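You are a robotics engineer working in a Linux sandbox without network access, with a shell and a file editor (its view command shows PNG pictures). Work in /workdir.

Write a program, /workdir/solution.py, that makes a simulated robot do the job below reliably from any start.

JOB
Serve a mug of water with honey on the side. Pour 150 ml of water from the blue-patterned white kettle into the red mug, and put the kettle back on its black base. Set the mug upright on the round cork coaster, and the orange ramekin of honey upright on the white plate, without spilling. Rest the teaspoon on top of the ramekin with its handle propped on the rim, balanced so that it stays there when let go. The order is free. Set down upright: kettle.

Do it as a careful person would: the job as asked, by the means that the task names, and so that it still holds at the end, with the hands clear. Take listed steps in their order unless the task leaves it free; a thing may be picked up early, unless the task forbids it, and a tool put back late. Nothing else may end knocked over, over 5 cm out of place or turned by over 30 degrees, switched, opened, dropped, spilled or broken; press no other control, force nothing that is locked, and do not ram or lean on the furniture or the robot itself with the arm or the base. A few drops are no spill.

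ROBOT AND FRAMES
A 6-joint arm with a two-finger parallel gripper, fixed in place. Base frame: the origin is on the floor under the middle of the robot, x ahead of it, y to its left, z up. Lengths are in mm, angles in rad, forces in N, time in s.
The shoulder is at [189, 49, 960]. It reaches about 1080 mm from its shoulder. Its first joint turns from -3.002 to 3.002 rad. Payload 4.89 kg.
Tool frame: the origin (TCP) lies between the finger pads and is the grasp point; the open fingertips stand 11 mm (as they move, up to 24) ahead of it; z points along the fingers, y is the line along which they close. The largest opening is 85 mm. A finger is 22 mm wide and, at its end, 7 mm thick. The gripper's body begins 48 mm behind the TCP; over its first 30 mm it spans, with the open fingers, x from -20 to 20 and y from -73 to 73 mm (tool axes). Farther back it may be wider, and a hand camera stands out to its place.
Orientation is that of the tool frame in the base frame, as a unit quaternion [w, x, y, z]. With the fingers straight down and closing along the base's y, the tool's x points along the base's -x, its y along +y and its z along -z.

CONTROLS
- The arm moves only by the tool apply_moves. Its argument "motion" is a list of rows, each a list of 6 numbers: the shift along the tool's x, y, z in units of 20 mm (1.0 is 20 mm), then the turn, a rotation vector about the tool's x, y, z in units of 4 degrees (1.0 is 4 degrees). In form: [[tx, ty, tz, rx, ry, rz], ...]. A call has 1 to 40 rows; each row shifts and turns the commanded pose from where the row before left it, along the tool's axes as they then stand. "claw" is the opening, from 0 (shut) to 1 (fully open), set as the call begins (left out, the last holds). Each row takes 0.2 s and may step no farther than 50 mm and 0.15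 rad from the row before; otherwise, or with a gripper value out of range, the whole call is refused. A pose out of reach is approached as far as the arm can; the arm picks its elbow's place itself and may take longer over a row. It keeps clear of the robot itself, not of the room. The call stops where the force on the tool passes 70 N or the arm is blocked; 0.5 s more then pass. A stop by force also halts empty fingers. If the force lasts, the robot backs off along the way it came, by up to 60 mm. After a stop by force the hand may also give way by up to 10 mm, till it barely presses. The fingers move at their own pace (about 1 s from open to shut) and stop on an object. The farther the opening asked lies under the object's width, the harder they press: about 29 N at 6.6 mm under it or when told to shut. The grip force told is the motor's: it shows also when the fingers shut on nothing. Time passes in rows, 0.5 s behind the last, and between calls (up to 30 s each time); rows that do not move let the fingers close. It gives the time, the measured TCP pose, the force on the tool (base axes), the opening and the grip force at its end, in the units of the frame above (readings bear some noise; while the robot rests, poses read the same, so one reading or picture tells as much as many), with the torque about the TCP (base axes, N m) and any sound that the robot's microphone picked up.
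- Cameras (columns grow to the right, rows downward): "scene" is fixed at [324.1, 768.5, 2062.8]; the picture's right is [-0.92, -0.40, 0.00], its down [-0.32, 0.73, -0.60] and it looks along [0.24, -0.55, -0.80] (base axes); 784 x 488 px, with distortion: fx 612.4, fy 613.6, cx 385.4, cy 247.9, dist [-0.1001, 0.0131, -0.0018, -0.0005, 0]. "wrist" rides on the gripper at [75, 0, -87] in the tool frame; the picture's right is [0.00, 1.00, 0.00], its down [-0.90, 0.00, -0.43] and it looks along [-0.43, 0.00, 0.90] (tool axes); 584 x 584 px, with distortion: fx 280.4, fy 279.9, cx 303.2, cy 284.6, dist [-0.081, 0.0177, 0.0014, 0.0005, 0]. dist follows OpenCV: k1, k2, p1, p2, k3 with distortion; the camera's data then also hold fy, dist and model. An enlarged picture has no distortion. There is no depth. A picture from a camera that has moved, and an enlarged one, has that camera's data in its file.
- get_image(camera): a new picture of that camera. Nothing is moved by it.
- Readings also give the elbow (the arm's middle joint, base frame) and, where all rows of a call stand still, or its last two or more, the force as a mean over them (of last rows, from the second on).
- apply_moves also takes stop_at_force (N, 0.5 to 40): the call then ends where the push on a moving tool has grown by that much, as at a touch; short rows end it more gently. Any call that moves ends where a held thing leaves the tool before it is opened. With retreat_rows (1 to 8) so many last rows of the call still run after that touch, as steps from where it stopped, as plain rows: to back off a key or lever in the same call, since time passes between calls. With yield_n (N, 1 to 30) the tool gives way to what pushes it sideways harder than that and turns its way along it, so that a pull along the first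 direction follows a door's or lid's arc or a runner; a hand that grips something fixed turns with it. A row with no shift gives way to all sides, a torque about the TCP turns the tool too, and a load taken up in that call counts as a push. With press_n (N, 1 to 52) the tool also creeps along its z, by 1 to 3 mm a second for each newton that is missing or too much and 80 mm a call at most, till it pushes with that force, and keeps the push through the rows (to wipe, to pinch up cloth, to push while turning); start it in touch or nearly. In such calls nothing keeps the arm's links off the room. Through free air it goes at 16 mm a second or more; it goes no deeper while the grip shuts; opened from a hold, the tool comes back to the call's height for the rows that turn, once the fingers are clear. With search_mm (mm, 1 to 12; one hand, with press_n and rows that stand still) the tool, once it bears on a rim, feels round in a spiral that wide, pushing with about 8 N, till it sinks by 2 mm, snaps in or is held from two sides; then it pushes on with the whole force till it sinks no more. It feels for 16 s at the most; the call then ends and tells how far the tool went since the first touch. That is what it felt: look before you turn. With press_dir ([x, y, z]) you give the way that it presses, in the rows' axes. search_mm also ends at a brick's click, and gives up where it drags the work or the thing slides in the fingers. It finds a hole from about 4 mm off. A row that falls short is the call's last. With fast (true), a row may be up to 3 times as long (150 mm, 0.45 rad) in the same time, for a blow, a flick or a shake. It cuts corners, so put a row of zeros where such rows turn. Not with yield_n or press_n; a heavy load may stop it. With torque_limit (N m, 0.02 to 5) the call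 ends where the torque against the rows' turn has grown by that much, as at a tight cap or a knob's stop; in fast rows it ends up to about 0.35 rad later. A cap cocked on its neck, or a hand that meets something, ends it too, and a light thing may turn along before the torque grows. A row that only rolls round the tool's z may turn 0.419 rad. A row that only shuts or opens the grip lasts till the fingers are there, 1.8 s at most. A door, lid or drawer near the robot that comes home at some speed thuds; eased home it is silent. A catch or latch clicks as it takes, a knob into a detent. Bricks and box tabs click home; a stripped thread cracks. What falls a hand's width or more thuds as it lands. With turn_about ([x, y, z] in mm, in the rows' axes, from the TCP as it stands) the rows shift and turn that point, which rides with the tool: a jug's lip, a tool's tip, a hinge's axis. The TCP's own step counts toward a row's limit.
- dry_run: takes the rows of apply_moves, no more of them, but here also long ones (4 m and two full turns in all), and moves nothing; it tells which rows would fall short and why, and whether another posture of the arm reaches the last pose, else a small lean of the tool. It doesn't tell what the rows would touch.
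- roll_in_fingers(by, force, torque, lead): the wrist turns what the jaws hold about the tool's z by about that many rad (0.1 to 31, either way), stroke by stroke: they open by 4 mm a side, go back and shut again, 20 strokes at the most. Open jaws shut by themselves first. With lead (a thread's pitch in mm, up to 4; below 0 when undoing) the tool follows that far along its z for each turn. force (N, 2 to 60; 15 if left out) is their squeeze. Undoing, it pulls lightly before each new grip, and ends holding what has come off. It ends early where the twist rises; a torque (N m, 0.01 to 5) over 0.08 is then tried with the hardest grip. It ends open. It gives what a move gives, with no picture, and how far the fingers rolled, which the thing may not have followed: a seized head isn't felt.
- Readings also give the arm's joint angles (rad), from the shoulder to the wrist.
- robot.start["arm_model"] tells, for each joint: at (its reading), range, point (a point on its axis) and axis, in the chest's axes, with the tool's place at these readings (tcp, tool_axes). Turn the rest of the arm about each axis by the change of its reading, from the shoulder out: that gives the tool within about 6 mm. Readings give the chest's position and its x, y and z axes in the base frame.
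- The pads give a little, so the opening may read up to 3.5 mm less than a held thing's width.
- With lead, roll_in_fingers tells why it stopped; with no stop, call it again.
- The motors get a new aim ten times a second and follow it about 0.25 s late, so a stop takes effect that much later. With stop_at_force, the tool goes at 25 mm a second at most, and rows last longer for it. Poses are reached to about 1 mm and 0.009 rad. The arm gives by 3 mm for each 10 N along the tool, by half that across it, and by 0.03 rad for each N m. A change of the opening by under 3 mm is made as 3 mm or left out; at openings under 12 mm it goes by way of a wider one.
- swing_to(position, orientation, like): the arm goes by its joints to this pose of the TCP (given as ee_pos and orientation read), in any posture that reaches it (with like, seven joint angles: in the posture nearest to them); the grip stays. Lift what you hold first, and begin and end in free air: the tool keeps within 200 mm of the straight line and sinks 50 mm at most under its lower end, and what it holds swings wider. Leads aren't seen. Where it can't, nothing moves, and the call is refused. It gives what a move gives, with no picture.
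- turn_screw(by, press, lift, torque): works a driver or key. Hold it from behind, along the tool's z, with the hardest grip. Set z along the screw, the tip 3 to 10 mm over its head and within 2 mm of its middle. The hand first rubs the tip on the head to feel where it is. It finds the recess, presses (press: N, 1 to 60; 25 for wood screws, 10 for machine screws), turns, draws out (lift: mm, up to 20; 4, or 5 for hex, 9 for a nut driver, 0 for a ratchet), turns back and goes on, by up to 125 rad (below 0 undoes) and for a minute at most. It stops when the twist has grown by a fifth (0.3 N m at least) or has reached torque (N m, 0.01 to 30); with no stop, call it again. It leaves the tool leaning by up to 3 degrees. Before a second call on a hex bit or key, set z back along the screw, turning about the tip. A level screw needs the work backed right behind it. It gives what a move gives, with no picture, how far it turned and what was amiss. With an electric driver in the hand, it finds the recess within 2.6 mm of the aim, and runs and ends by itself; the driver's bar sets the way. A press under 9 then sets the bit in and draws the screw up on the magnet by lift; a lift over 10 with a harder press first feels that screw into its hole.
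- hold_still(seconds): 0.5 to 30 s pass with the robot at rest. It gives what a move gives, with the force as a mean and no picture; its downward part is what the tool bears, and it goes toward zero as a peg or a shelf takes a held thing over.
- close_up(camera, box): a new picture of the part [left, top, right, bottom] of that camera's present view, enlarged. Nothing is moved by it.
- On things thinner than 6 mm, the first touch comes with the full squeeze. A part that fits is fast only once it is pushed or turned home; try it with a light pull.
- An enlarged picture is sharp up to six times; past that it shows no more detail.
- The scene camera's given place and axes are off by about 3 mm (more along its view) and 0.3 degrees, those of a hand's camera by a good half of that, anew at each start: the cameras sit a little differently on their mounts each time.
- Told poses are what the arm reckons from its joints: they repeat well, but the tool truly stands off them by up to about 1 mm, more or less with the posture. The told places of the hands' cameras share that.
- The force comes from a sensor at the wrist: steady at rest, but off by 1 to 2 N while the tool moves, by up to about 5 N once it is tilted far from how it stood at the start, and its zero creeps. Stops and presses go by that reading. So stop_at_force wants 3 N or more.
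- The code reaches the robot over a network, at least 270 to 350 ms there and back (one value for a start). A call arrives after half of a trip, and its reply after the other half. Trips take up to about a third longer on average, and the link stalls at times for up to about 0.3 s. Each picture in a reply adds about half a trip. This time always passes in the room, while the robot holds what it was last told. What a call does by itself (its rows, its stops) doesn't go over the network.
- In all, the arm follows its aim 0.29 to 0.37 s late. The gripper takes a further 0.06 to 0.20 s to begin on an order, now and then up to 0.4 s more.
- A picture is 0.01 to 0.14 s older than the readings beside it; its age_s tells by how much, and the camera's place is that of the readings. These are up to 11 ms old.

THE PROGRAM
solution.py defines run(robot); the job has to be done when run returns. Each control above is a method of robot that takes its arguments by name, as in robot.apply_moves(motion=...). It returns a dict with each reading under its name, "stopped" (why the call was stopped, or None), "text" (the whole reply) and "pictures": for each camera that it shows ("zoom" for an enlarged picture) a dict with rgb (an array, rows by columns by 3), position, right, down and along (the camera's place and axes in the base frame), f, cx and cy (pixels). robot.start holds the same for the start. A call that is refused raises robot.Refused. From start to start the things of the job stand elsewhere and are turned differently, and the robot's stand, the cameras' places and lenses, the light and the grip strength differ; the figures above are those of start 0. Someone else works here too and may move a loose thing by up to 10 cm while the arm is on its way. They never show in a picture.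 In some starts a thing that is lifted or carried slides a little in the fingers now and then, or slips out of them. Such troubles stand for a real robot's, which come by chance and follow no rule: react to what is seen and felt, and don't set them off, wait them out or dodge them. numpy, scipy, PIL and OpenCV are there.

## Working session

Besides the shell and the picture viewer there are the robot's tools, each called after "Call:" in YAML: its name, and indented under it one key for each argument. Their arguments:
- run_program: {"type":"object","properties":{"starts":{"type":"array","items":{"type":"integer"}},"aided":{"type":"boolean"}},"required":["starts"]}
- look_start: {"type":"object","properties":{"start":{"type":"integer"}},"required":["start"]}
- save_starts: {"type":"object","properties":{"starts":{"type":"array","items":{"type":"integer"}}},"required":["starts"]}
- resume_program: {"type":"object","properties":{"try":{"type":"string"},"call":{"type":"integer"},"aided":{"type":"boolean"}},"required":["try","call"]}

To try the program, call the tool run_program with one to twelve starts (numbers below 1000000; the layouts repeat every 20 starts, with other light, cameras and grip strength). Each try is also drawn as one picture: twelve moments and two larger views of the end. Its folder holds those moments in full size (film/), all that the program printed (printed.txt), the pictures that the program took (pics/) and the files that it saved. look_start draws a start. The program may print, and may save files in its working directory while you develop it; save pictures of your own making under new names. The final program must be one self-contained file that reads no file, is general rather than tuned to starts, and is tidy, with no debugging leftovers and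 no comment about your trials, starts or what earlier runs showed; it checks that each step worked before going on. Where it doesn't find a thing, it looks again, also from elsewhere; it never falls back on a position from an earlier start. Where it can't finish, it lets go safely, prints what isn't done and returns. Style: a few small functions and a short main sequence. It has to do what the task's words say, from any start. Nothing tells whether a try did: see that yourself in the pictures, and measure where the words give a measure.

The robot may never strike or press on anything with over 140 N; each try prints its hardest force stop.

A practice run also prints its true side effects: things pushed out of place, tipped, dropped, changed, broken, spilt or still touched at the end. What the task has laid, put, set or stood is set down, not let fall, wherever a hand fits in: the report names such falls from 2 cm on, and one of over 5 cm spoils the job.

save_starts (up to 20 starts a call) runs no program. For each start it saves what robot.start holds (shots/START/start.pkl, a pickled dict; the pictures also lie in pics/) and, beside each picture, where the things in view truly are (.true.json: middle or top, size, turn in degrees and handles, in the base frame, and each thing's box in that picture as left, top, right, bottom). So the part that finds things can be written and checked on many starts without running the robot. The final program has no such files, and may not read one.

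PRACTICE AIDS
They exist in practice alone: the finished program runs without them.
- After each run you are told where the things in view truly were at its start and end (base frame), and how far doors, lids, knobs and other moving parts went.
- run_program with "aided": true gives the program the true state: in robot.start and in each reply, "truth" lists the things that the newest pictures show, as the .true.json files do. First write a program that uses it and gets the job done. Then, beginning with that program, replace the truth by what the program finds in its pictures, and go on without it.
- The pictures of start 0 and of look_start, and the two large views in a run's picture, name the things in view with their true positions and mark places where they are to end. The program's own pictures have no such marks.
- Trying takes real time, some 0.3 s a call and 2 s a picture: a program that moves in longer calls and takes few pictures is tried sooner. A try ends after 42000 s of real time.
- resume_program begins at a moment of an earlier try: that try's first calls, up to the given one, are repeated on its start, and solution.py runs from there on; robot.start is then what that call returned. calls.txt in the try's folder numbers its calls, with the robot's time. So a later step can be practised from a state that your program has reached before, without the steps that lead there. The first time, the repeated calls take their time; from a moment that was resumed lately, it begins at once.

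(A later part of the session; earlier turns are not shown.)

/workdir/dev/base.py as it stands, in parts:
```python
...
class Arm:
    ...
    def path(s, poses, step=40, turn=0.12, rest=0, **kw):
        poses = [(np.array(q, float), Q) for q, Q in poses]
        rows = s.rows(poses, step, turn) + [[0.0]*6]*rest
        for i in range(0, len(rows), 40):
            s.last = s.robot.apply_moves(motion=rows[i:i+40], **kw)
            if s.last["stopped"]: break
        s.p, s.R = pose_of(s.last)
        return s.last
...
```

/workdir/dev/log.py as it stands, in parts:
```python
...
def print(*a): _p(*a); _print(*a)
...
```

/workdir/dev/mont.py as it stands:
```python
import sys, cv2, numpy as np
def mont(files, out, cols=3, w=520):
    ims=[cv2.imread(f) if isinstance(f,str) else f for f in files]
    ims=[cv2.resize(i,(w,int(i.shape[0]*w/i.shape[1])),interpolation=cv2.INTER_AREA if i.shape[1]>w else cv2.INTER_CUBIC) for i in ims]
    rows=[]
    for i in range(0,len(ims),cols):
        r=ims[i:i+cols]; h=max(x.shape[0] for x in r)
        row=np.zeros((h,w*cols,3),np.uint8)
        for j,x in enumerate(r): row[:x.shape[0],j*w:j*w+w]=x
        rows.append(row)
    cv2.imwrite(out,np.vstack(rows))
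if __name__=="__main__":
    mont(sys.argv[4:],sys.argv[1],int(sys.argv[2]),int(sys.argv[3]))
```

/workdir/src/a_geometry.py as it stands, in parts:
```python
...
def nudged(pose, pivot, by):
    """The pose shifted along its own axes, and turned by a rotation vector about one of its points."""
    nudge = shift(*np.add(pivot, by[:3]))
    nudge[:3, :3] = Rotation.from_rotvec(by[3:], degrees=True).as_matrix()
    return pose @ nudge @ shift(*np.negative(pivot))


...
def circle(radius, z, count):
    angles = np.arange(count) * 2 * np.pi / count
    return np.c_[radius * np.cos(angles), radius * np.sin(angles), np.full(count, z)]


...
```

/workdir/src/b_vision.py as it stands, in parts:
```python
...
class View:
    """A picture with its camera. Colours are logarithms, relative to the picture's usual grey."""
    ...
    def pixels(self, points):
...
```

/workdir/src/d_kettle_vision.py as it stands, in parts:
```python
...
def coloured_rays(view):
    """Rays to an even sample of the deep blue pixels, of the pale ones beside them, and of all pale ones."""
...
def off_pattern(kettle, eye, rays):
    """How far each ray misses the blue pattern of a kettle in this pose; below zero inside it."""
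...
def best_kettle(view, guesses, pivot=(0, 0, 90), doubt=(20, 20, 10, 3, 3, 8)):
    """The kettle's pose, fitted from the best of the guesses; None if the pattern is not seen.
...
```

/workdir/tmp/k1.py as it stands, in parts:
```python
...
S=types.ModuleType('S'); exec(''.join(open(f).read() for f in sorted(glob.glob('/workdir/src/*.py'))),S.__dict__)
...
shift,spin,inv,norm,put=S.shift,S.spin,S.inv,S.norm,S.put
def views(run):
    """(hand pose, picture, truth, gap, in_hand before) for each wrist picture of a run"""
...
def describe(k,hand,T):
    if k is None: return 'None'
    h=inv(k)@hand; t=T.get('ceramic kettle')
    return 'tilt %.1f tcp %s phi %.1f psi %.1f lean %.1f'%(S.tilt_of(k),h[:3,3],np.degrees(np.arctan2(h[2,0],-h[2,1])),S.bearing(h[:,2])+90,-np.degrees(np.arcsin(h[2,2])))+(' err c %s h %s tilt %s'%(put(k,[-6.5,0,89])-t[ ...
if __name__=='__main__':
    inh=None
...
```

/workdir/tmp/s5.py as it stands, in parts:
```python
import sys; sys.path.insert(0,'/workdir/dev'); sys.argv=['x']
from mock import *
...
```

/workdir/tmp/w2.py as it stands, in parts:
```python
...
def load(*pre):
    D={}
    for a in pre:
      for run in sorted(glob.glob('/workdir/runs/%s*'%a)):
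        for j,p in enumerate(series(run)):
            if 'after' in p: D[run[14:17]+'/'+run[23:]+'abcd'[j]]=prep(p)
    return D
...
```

```bash
cd /workdir/tmp; cat > k7.py <<'E'
from k1 import *
sys.path.insert(0,'/workdir/dev'); from mont import mont
def overlay(v,p,k):
    im=p['rgb'][...,::-1].copy()
    if k is None: return im
    b,_,pale=S.coloured_rays(v); pale=pale[norm(np.cross(pale,put(k,[0,0,90])-v.eye),axis=1)<140]
    for rays,m,c in ((b,S.off_pattern(k,v.eye,b)<.7,(0,255,0)),(b,S.off_pattern(k,v.eye,b)>=.7,(0,0,255)),(pale,S.off_pattern(k,v.eye,pale)<-.3,(0,255,255))):
        for u in v.pixels(v.eye+100*rays[m]): cv2.circle(im,tuple(int(x) for x in u),1,c,-1)
    return im
if __name__=='__main__':
  ims=[]
  for run,ns in (('runs/017_start7',(75,60)),('runs/017_start12',(119,121,123,133))):
    for n,st,p,T,f in views(run):
        if n in ns:
            v=S.View(p); inh=st['in_hand']; piv=inv(inh)[:3,3]
            k=S.best_kettle(v,[S.nudged(st['pose']@inh,piv,(0,0,0,s,t,s)) for t,s in S.product((0,-12,12,-24,24),(0,8,-8))],piv,(2,2,4,6,8,6))
            print(n,describe(k,st['pose'],T),T['ceramic kettle']); ims.append(overlay(v,p,k))
  mont(ims,'m.png',3,520)
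E
python3 k7.py | cut -c1-420
```

```text
60 tilt 21.0 tcp [-120.8    2.   113.3] phi 50.2 psi 0.5 lean -5.9 err c [ 0.6 -1.2  0. ] h [ 1.2 -1.6  0.9] tilt 21 {'name': 'ceramic kettle', 'centre': [952.0, -31.0, 1089.0], 'size': [261.0, 154.0, 178.0], 'yaw': -121.0, 'tilt': 21, 'foot_top_z': [960.0, 1219.0], 'handles': [[899.0, -118.0, 1155.0]]}
75 tilt 47.1 tcp [-120.5    1.8  109.6] phi 47.7 psi 1.6 lean -5.4 err c [-0.4 -1.   0.2] h [3.5 0.5 2. ] tilt 46 {'name': 'ceramic kettle', 'centre': [811.0, 141.0, 1177.0], 'size': [261.0, 154.0, 178.0], 'yaw': -80.0, 'tilt': 46, 'foot_top_z': [1021.0, 1334.0], 'handles': [[822.0, 79.0, 1280.0]]}
119 tilt 44.1 tcp [-123.5   -7.3   98. ] phi 56.1 psi 3.2 lean -13.8 err c [ 2.6  3.  -1.6] h [ 3.1  0.8 -2.1] tilt 45 {'name': 'ceramic kettle', 'centre': [789.0, 155.0, 1126.0], 'size': [261.0, 154.0, 178.0], 'yaw': -86.0, 'tilt': 45, 'foot_top_z': [968.0, 1284.0], 'handles': [[795.0, 90.0, 1228.0]]}
121 None {'name': 'ceramic kettle', 'centre': [821.0, 155.0, 1125.0], 'size': [261.0, 154.0, 178.0], 'yaw': -106.0, 'tilt': 34, 'foot_top_z': [969.0, 1280.0], 'handles': [[802.0, 73.0, 1211.0]]}
123 None {'name': 'ceramic kettle', 'centre': [831.0, 32.0, 1062.0], 'size': [261.0, 154.0, 178.0], 'yaw': 146.0, 'tilt': 67, 'foot_top_z': [902.0, 1221.0], 'handles': [[815.0, 48.0, 1180.0]]}
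133 None {'name': 'ceramic kettle', 'centre': [863.0, 19.0, 1111.0], 'size': [261.0, 154.0, 178.0], 'yaw': 169.0, 'tilt': 64, 'foot_top_z': [949.0, 1272.0], 'handles': [[833.0, 20.0, 1228.0]]}
```

View /workdir/tmp/m.png

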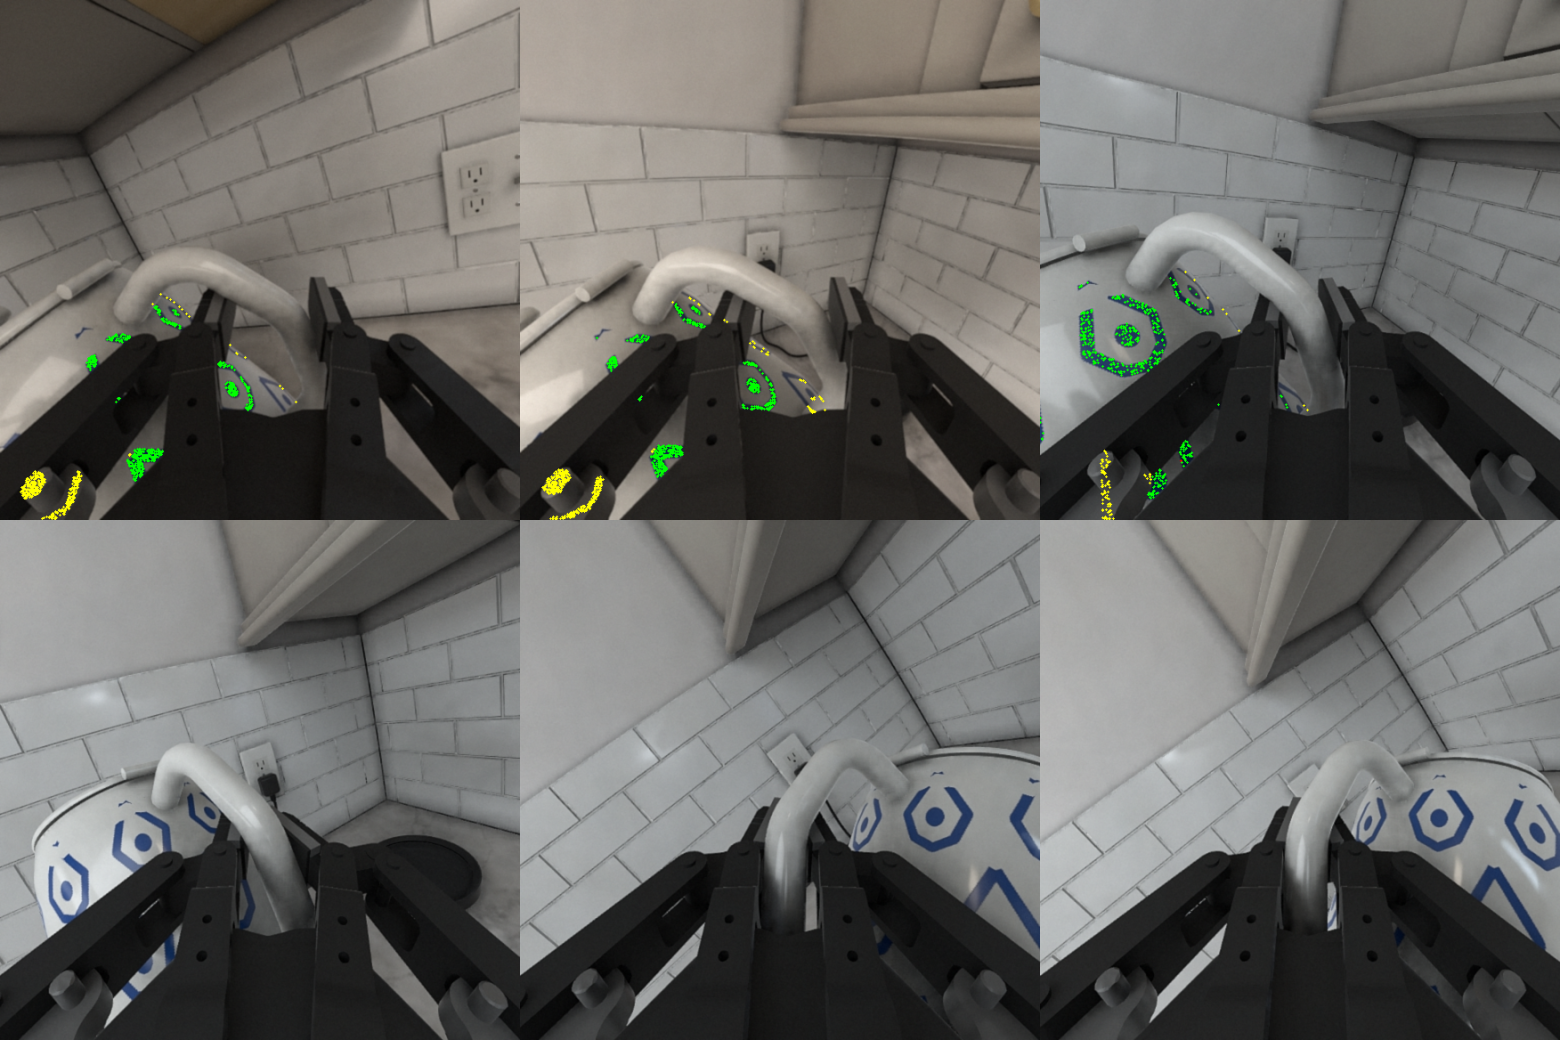

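```bash
cd /workdir; for s in 7 19; do sed -n "/== serve \['spoon'/,\$p" runs/017_start$s/log.txt | head -44 | cut -c1-120; done; for s in 0 3 12; do echo ---$s; sed -n "/== pick_up \['spoon'/,\$p" runs/017_start$s/log.txt | grep -v "   spoon" | head -18 | cut -c1-60,150-260; done
```

```text
163 325.8 == serve ['spoon', 'ramekin']
165 328.6 spot ramekin 140 score 1.00 [ 665.3 -335.   920. ] err [1.3 1.  0. ] tilt 0
165 328.6 == pick_up ['spoon']
168 331.2    spoon 70 0.35 err [ 3.1 -1.1  0. ] dyaw -1.0 tilt 0
169 331.2    spoon 5 0.43 err [2.6 0.9 0. ] dyaw 0.0 tilt 0
170 331.2    spoon 70 0.21 err [ 33.1 119.4   0. ] dyaw 125.0 tilt 0
171 331.2    spoon 5 0.23 err [ 32.1 118.4   0. ] dyaw 124.5 tilt 0
172 331.2    spoon 70 0.36 err [ 267.6 -107.6    0. ] dyaw -139.0 tilt 0
173 331.2    spoon 5 0.42 err [ 269.1 -107.1    0. ] dyaw -140.0 tilt 0
174 331.2    spoon 70 0.11 err [230.1 168.9   0. ] dyaw -91.0 tilt 0
174 331.2 spot spoon 140 score 0.11 None truth [449.0, -214.0, 919.0]
177 339.2    spoon 70 0.25 err [ 25.6 155.4   0. ] dyaw -34.0 tilt 0
178 339.2    spoon 5 0.29 err [ 25.1 153.4   0. ] dyaw -32.5 tilt 0
179 339.2    spoon 70 0.32 err [ 57.1 394.4   0. ] dyaw -67.0 tilt 0
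180 339.2    spoon 5 0.45 err [ 57.6 394.4   0. ] dyaw -67.0 tilt 0
181 339.2    spoon 70 0.30 err [239.1 221.4   0. ] dyaw -40.0 tilt 0
182 339.2    spoon 5 0.40 err [238.6 221.4   0. ] dyaw -38.0 tilt 0
183 339.2    spoon 70 0.28 err [275.1 365.9   0. ] dyaw -79.0 tilt 0
184 339.2    spoon 5 0.31 err [272.6 361.9   0. ] dyaw -78.5 tilt 0
184 339.2 spot spoon 140 score 0.31 None truth [449.0, -214.0, 919.0]
187 347.6    spoon 70 0.16 err [268.6 195.9   0. ] dyaw 155.0 tilt 0
188 347.6    spoon 70 0.08 err [243.1 326.9   0. ] dyaw 146.0 tilt 0
189 347.6    spoon 70 0.12 err [515.1 254.4   0. ] dyaw 62.0 tilt 0
190 347.6    spoon 70 0.24 err [513.6 355.4   0. ] dyaw -82.0 tilt 0
191 347.6    spoon 5 0.31 err [513.1 355.9   0. ] dyaw -82.5 tilt 0
191 347.6 spot spoon 140 score 0.31 None truth [449.0, -214.0, 919.0]
194 354.6    spoon 70 0.20 err [283.6 -83.6   0. ] dyaw 32.0 tilt 0
195 354.6    spoon 70 0.08 err [259.6 152.4   0. ] dyaw -49.0 tilt 0
196 354.6    spoon 70 0.11 err [503.1 -70.1   0. ] dyaw -112.0 tilt 0
197 354.6    spoon 70 0.07 err [507.6 113.4   0. ] dyaw -100.0 tilt 0
197 354.6 spot spoon 140 score 0.07 None truth [449.0, -214.0, 919.0]
200 361.6    spoon 70 0.30 err [  89.1 -353.1    0. ] dyaw 113.0 tilt 0
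201 361.6    spoon 5 0.47 err [  88.1 -353.6    0. ] dyaw 112.5 tilt 0
202 361.6    spoon 70 0.25 err [  56.1 -139.6    0. ] dyaw 35.0 tilt 0
203 361.6    spoon 5 0.31 err [  52.6 -141.6    0. ] dyaw 36.5 tilt 0
204 361.6    spoon 70 0.28 err [ 151.1 -231.6    0. ] dyaw -169.0 tilt 0
205 361.6    spoon 5 0.30 err [ 156.1 -236.6    0. ] dyaw -169.5 tilt 0
206 361.6    spoon 70 0.20 err [ 139.1 -124.6    0. ] dyaw 149.0 tilt 0
207 361.6    spoon 5 0.23 err [ 143.1 -126.1    0. ] dyaw 146.0 tilt 0
207 361.6 spot spoon 140 score 0.23 None truth [449.0, -214.0, 919.0]
210 372.9    spoon 70 0.13 err [127.6 467.9   0. ] dyaw 113.0 tilt 0
211 372.9    spoon 70 0.08 err [130.6 645.4   0. ] dyaw -115.0 tilt 0
212 372.9    spoon 70 0.12 err [147.6 455.9   0. ] dyaw 89.0 tilt 0
213 372.9    spoon 70 0.25 err [225.6 672.4   0. ] dyaw -61.0 tilt 0
178 338.8 == serve ['spoon', 'ramekin']
180 340.6 spot ramekin 140 score 0.99 [669.4 -75.6 920. ] err [-0.6  3.4  0. ] tilt 0
180 340.6 == pick_up ['spoon']
183 342.8    spoon 70 0.24 err [11.9 -1.   0. ] dyaw 177.0 tilt 0
184 342.8    spoon 5 0.30 err [12.4 -1.   0. ] dyaw 176.5 tilt 0
185 342.8    spoon 70 0.20 err [10.4  5.5  0. ] dyaw 171.0 tilt 0
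186 342.8    spoon 5 0.25 err [11.4  4.5  0. ] dyaw 171.0 tilt 0
187 342.8    spoon 70 0.31 err [252.4 -65.5   0. ] dyaw 162.0 tilt 0
188 342.8    spoon 5 0.37 err [252.4 -67.5   0. ] dyaw 163.5 tilt 0
189 342.8    spoon 70 0.22 err [256.9  31.    0. ] dyaw 6.0 tilt 0
190 342.8    spoon 5 0.22 err [256.9  35.5   0. ] dyaw 8.5 tilt 0
190 342.8 spot spoon 140 score 0.22 None truth [464.0, -117.0, 919.0]
193 351.6    spoon 70 0.23 err [ 37.4 179.5   0. ] dyaw 153.0 tilt 0
194 351.6    spoon 5 0.25 err [ 35.9 179.5   0. ] dyaw 151.0 tilt 0
195 351.6    spoon 70 0.27 err [ 41.9 370.5   0. ] dyaw -117.0 tilt 0
196 351.6    spoon 5 0.50 err [ 40.4 370.    0. ] dyaw -118.0 tilt 0
197 351.6    spoon 70 0.24 err [166.9 127.    0. ] dyaw 12.0 tilt 0
198 351.6    spoon 5 0.29 err [166.9 126.5   0. ] dyaw 10.5 tilt 0
199 351.6    spoon 70 0.26 err [249.4 352.5   0. ] dyaw -123.0 tilt 0
200 351.6    spoon 5 0.31 err [250.4 352.    0. ] dyaw -123.0 tilt 0
200 351.6 spot spoon 140 score 0.31 None truth [464.0, -117.0, 919.0]
203 359.8    spoon 70 0.06 err [343.4 238.    0. ] dyaw -93.0 tilt 0
204 359.8    spoon 70 0.06 err [361.4 390.    0. ] dyaw -144.0 tilt 0
205 359.8    spoon 70 0.07 err [501.4 208.    0. ] dyaw 141.0 tilt 0
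206 359.8    spoon 70 0.24 err [486.4 355.5   0. ] dyaw -138.0 tilt 0
207 359.8    spoon 5 0.28 err [486.4 352.    0. ] dyaw -136.0 tilt 0
207 359.8 spot spoon 140 score 0.28 None truth [464.0, -117.0, 919.0]
210 368.6    spoon 70 0.19 err [248.9 -25.    0. ] dyaw -105.0 tilt 0
211 368.6    spoon 70 0.20 err [275.9  76.    0. ] dyaw 111.0 tilt 0
212 368.6    spoon 70 0.13 err [ 441.4 -124.     0. ] dyaw 114.0 tilt 0
213 368.6    spoon 70 0.08 err [501.4  65.5   0. ] dyaw -180.0 tilt 0
213 368.6 spot spoon 140 score 0.08 None truth [464.0, -117.0, 919.0]
216 375.4    spoon 70 0.29 err [ -43.1 -315.5    0. ] dyaw 21.0 tilt 0
217 375.4    spoon 5 0.34 err [ -40.1 -312.     0. ] dyaw 24.5 tilt 0
218 375.4    spoon 70 0.27 err [  52.9 -175.5    0. ] dyaw -18.0 tilt 0
219 375.4    spoon 5 0.32 err [  54.9 -176.5    0. ] dyaw -18.0 tilt 0
220 375.4    spoon 70 0.22 err [ 129.9 -375.5    0. ] dyaw -123.0 tilt 0
221 375.4    spoon 5 0.24 err [ 126.4 -379.     0. ] dyaw -124.0 tilt 0
222 375.4    spoon 70 0.24 err [ 102.9 -225.     0. ] dyaw -18.0 tilt 0
223 375.4    spoon 5 0.29 err [ 101.9 -224.     0. ] dyaw -20.0 tilt 0
223 375.4 spot spoon 140 score 0.29 None truth [464.0, -117.0, 919.0]
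226 386.6    spoon 70 0.13 err [115.4 436.5   0. ] dyaw 54.0 tilt 0
227 386.6    spoon 70 0.07 err [103.4 554.    0. ] dyaw 27.0 tilt 0
228 386.6    spoon 70 0.10 err [123.4 442.5   0. ] dyaw 54.0 tilt 0
---0
166 322.4 == pick_up ['spoon']
172 324.9 spot spoon 140 score 0.72 [ 453.2 -100.   915. ] e
176 329.5 spot spoon 30 score 0.73 [ 452.7 -100.   915. ] er
180 334.6 spot spoon 6 score 0.80 [ 451.2 -101.   915. ] err
181 338.9     apply_moves  None [442.4, -114.0, 950.6] F [-0
182 341.2     apply_moves STOP stopped in row 7: the force o, as far along as the tool got [443.0, -114.5, 942.7] F [-0.5, -0.1, 0.7] gap 20.0 0.3 []
184 344.6     apply_moves  None [443.2, -114.8, 944.9] F [-0
185 347.5 Trouble: the spoon is not in the hand
187 351.5 == serve ['spoon', 'ramekin']
189 355.7 spot ramekin 140 score 1.00 [ 595.8 -347.2  920. ]
189 355.7 == pick_up ['spoon']
193 358.9 spot spoon 140 score 0.75 [ 403.6 -149.   915. ] e
197 362.0 spot spoon 30 score 0.75 [ 403.1 -149.   915. ] er
201 367.5 spot spoon 6 score 0.78 [ 401.1 -150.5  915. ] err
202 371.8     apply_moves  None [392.5, -163.8, 950.1] F [-0
203 374.6     apply_moves STOP stopped in row 10: the force e, as far along as the tool got [392.6, -163.7, 938.9] F [0.0, -0.4, 0.8] gap 20.0 0.1 []
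205 378.2     apply_moves  None [392.4, -163.9, 941.2] F [-0
206 381.1 == carry_to ['ramekin']
---3
172 325.2 == pick_up ['spoon']
177 327.7 spot spoon 140 score 0.69 [466.9 -15.6 915. ] err 
181 331.8 spot spoon 30 score 0.74 [466.9 -15.6 915. ] err [
185 335.1 spot spoon 6 score 0.74 [466.4 -15.6 915. ] err [-
186 339.2     apply_moves  None [482.1, -12.9, 949.7] F [0.1
187 342.0     apply_moves STOP stopped in row 10: the force e, as far along as the tool got [482.1, -12.9, 939.2] F [0.2, -0.2, 1.0] gap 20.0 0.0 []
189 345.3     apply_moves  None [482.2, -13.0, 941.1] F [0.1
190 348.1 Trouble: the spoon is not in the hand
192 352.0 == serve ['spoon', 'ramekin']
194 354.8 spot ramekin 140 score 1.00 [ 603.6 -280.9  920. ]
194 354.8 == pick_up ['spoon']
198 357.9 spot spoon 140 score 0.73 [441.6 -83.2 915. ] err 
202 361.1 spot spoon 30 score 0.73 [441.1 -83.7 915. ] err [
206 364.4 spot spoon 6 score 0.80 [440.6 -84.2 915. ] err [-
207 368.7     apply_moves  None [456.3, -83.0, 949.6] F [0.6
208 371.4     apply_moves STOP stopped in row 10: the force e, as far along as the tool got [456.6, -83.4, 939.0] F [-0.2, -0.1, 0.8] gap 20.0 0.1 []
210 374.8     apply_moves  None [456.3, -83.3, 941.2] F [-0.
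211 377.5 == carry_to ['ramekin']
---12
232 462.2 == pick_up ['spoon']
236 465.0 spot spoon 140 score 0.79 [ 482.  -201.5  915. ] e
240 468.5 spot spoon 30 score 0.79 [ 480.5 -201.5  915. ] er
244 474.0 spot spoon 6 score 0.68 [ 479.  -200.5  915. ] err
245 478.4     apply_moves  None [474.0, -215.7, 950.1] F [0.
246 481.2     apply_moves STOP stopped in row 10: the force e, as far along as the tool got [474.3, -216.0, 938.9] F [0.9, -0.5, 0.1] gap 20.5 0.0 []
248 484.6     apply_moves  None [474.2, -216.0, 940.9] F [0.
249 487.4 Trouble: the spoon is not in the hand
251 491.3 == serve ['spoon', 'ramekin']
253 496.3 spot ramekin 140 score 1.00 [ 702.7 -402.8  920. ]
253 496.3 == pick_up ['spoon']
261 499.6 spot spoon 140 score 0.75 [ 527.1 -245.2  915. ] e
265 505.4 spot spoon 30 score 0.80 [ 527.6 -246.2  915. ] er
269 511.0 spot spoon 6 score 0.66 [ 525.6 -244.7  915. ] err
270 515.4     apply_moves  None [521.2, -259.1, 950.6] F [0.
271 518.3     apply_moves STOP stopped in row 11: the force e, as far along as the tool got [520.8, -259.9, 938.8] F [1.1, 0.1, 0.7] gap 19.8 0.0 []
273 521.9     apply_moves  None [520.8, -259.6, 941.2] F [0.
274 524.6 == carry_to ['ramekin']
```

```bash
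cd /workdir; cat > tmp/p1.py <<'E'
import pickle,glob,json,sys,numpy as np
def files(run):
    """call number (log) -> picture file"""
    L=pickle.load(open(run+'/log.pkl','rb')); fs=sorted(f for f in glob.glob(run+'/pics/*.png') if not f.split('/')[-1].startswith('000'))
    J=[json.load(open(f[:-3]+'json')) for f in fs]; out={}; j=0
    for i,(name,kw,r) in enumerate(L['calls']):
        if name in('get_image','close_up'):
            p=next(iter(r['pictures'].values())); k=j
            while k<len(fs) and not (np.allclose(J[k]['position'],p['position'],atol=.2) and abs(J[k]['f']-p['f'])<.5 and np.allclose(J[k]['along'],p['along'],atol=2e-3) and abs(J[k]['cx']-p['cx'])<.5): k+=1
            if k<len(fs): out[i+1]=fs[k]; j=k+1
    return out
if __name__=='__main__':
    F=files(sys.argv[1]); print(*[F[int(n)] for n in sys.argv[2:]])
E
python3 dev/mont.py tmp/m.png 3 520 $(python3 tmp/p1.py runs/017_start7 167 168 169) $(python3 tmp/p1.py runs/017_start19 182 183 184)
```

```text
(no output)
```

View /workdir/tmp/m.png

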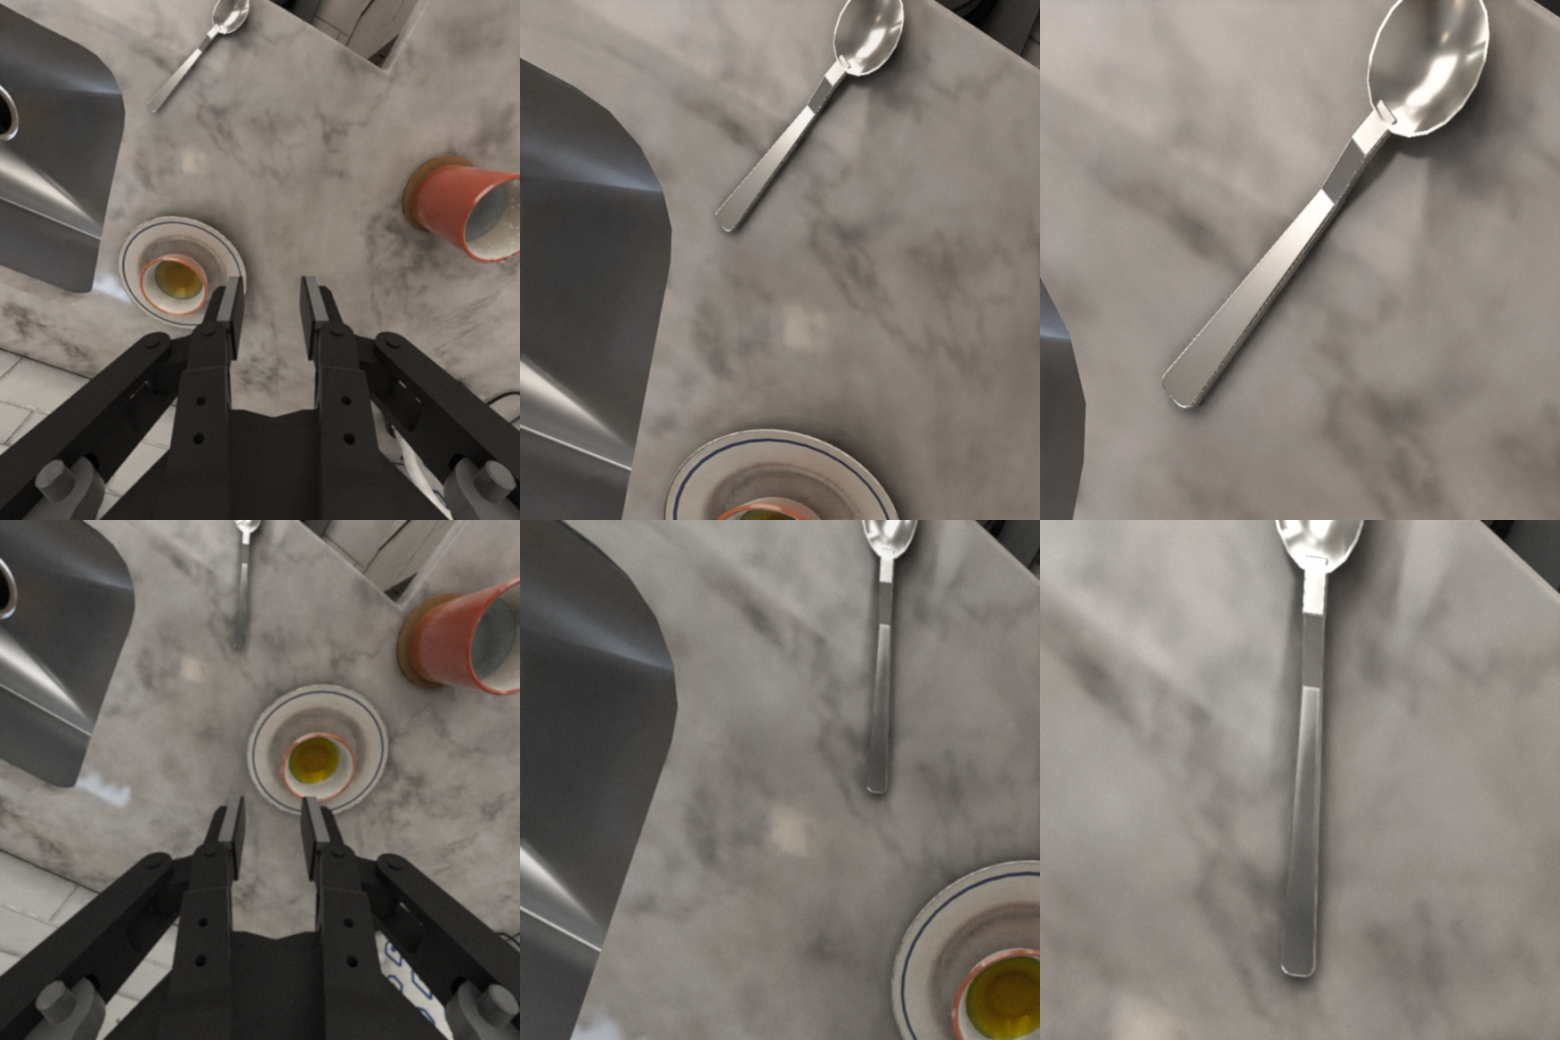

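```bash
cd /workdir; ls shots | head -30 | tr '\n' ' '; python3 - <<'E'
import json,glob,numpy as np
np.set_printoptions(suppress=True,precision=0,linewidth=200)
for d in sorted(glob.glob('shots/*'),key=lambda s:int(s.split('/')[1])):
    T={}
    for f in glob.glob(d+'/**/*.true.json',recursive=True):
        t=json.load(open(f)); t=t['things'] if isinstance(t,dict) else t
        for x in t: T[x['name']]=x
    g=lambda n: np.array(T[n]['centre'][:2]) if n in T else np.array([np.nan]*2)
    K=g('ceramic kettle')+6.5*np.array([.8,.6])
    print(d[6:], 'K',K,'spoon',g('teaspoon'),g('teaspoon')-K,'yaw',T.get('teaspoon',{}).get('yaw'),'plate',g('side plate')-K,'ram',g('ramekin')-K,'mug',g('mug')-K,'coaster',g('cork coaster')-K)
E
```

```text
0 1 10 11 12 13 14 15 16 17 18 19 2 3 4 5 6 7 8 9 0 K [1033.  -36.] spoon [ 453. -101.] [-580.  -65.] yaw 147.0 plate [-439. -313.] ram [-478. -105.] mug [-436.  387.] coaster [-524.   91.]
1 K [1069.  -71.] spoon [ 578. -237.] [-491. -166.] yaw 23.0 plate [-318. -289.] ram [-461.  -34.] mug [-385.  110.] coaster [-565.   82.]
2 K [1069.   -0.] spoon [ 680. -206.] [-389. -206.] yaw -61.0 plate [-371. -387.] ram [-356.  144.] mug [-330.  342.] coaster [-527.    3.]
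3 K [1033.   35.] spoon [467. -14.] [-566.  -49.] yaw -81.0 plate [-424. -311.] ram [-211. -104.] mug [-285.  184.] coaster [-532.  155.]
4 K [1104.  -35.] spoon [ 503. -149.] [-601. -114.] yaw -150.0 plate [-347. -288.] ram [-304.  -61.] mug [-350.  148.] coaster [-525.  183.]
5 K [1104.  -35.] spoon [ 571. -143.] [-533. -108.] yaw 60.0 plate [-445. -300.] ram [-321.  -96.] mug [-324.  218.] coaster [-502.   61.]
6 K [1069.  -71.] spoon [ 448. -266.] [-621. -195.] yaw -136.0 plate [-441. -288.] ram [-295.  -94.] mug [-300.  374.] coaster [-447.   63.]
7 K [1104.  -36.] spoon [ 449. -214.] [-655. -178.] yaw 22.0 plate [-437. -298.] ram [-557.   35.] mug [-250.  263.] coaster [-431.   42.]
8 K [1033.  -35.] spoon [ 484. -200.] [-549. -165.] yaw -155.0 plate [-381. -379.] ram [-361. -147.] mug [-362.  347.] coaster [-479.   55.]
9 K [1104.  -35.] spoon [ 627. -129.] [-477.  -94.] yaw 45.0 plate [-358. -305.] ram [-328.    2.] mug [-419.  410.] coaster [-394.  124.]
10 K [1069.   71.] spoon [ 734. -106.] [-335. -177.] yaw 33.0 plate [-377. -361.] ram [-577. -129.] mug [-294.  180.] coaster [-479.  145.]
11 K [1033.  -35.] spoon [ 480. -114.] [-553.  -79.] yaw 91.0 plate [-275. -205.] ram [-566.   88.] mug [-364.  403.] coaster [-439.   42.]
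12 K [1104.  -35.] spoon [ 479. -201.] [-625. -166.] yaw 162.0 plate [-399. -363.] ram [-285.  -27.] mug [-151.  303.] coaster [-547.   97.]
13 K [1033.  -35.] spoon [ 441. -223.] [-592. -188.] yaw 0.0 plate [-312. -304.] ram [-279.  -58.] mug [-291.  159.] coaster [-438.   51.]
14 K [1104.   35.] spoon [586. -67.] [-518. -102.] yaw -77.0 plate [-376. -369.] ram [-269.   38.] mug [-160.  299.] coaster [-415.   95.]
15 K [1104.   35.] spoon [ 593. -181.] [-511. -216.] yaw -26.0 plate [-311. -302.] ram [-396.  -81.] mug [-342.  425.] coaster [-457.  222.]
16 K [1104.  -35.] spoon [ 570. -202.] [-534. -167.] yaw 60.0 plate [-328. -328.] ram [-365.  116.] mug [-237.  207.] coaster [-429.  232.]
17 K [1033.  -36.] spoon [ 539. -122.] [-494.  -86.] yaw 23.0 plate [-324. -269.] ram [-329.   37.] mug [-216.  231.] coaster [-496.  118.]
18 K [1069.  -71.] spoon [ 473. -339.] [-596. -268.] yaw 68.0 plate [-331. -275.] ram [-456. -178.] mug [-182.  331.] coaster [-541.  123.]
19 K [1104.   35.] spoon [ 464. -117.] [-640. -152.] yaw 72.0 plate [-398.  -93.] ram [-257.   97.] mug [-196.  250.] coaster [-538.   41.]
```

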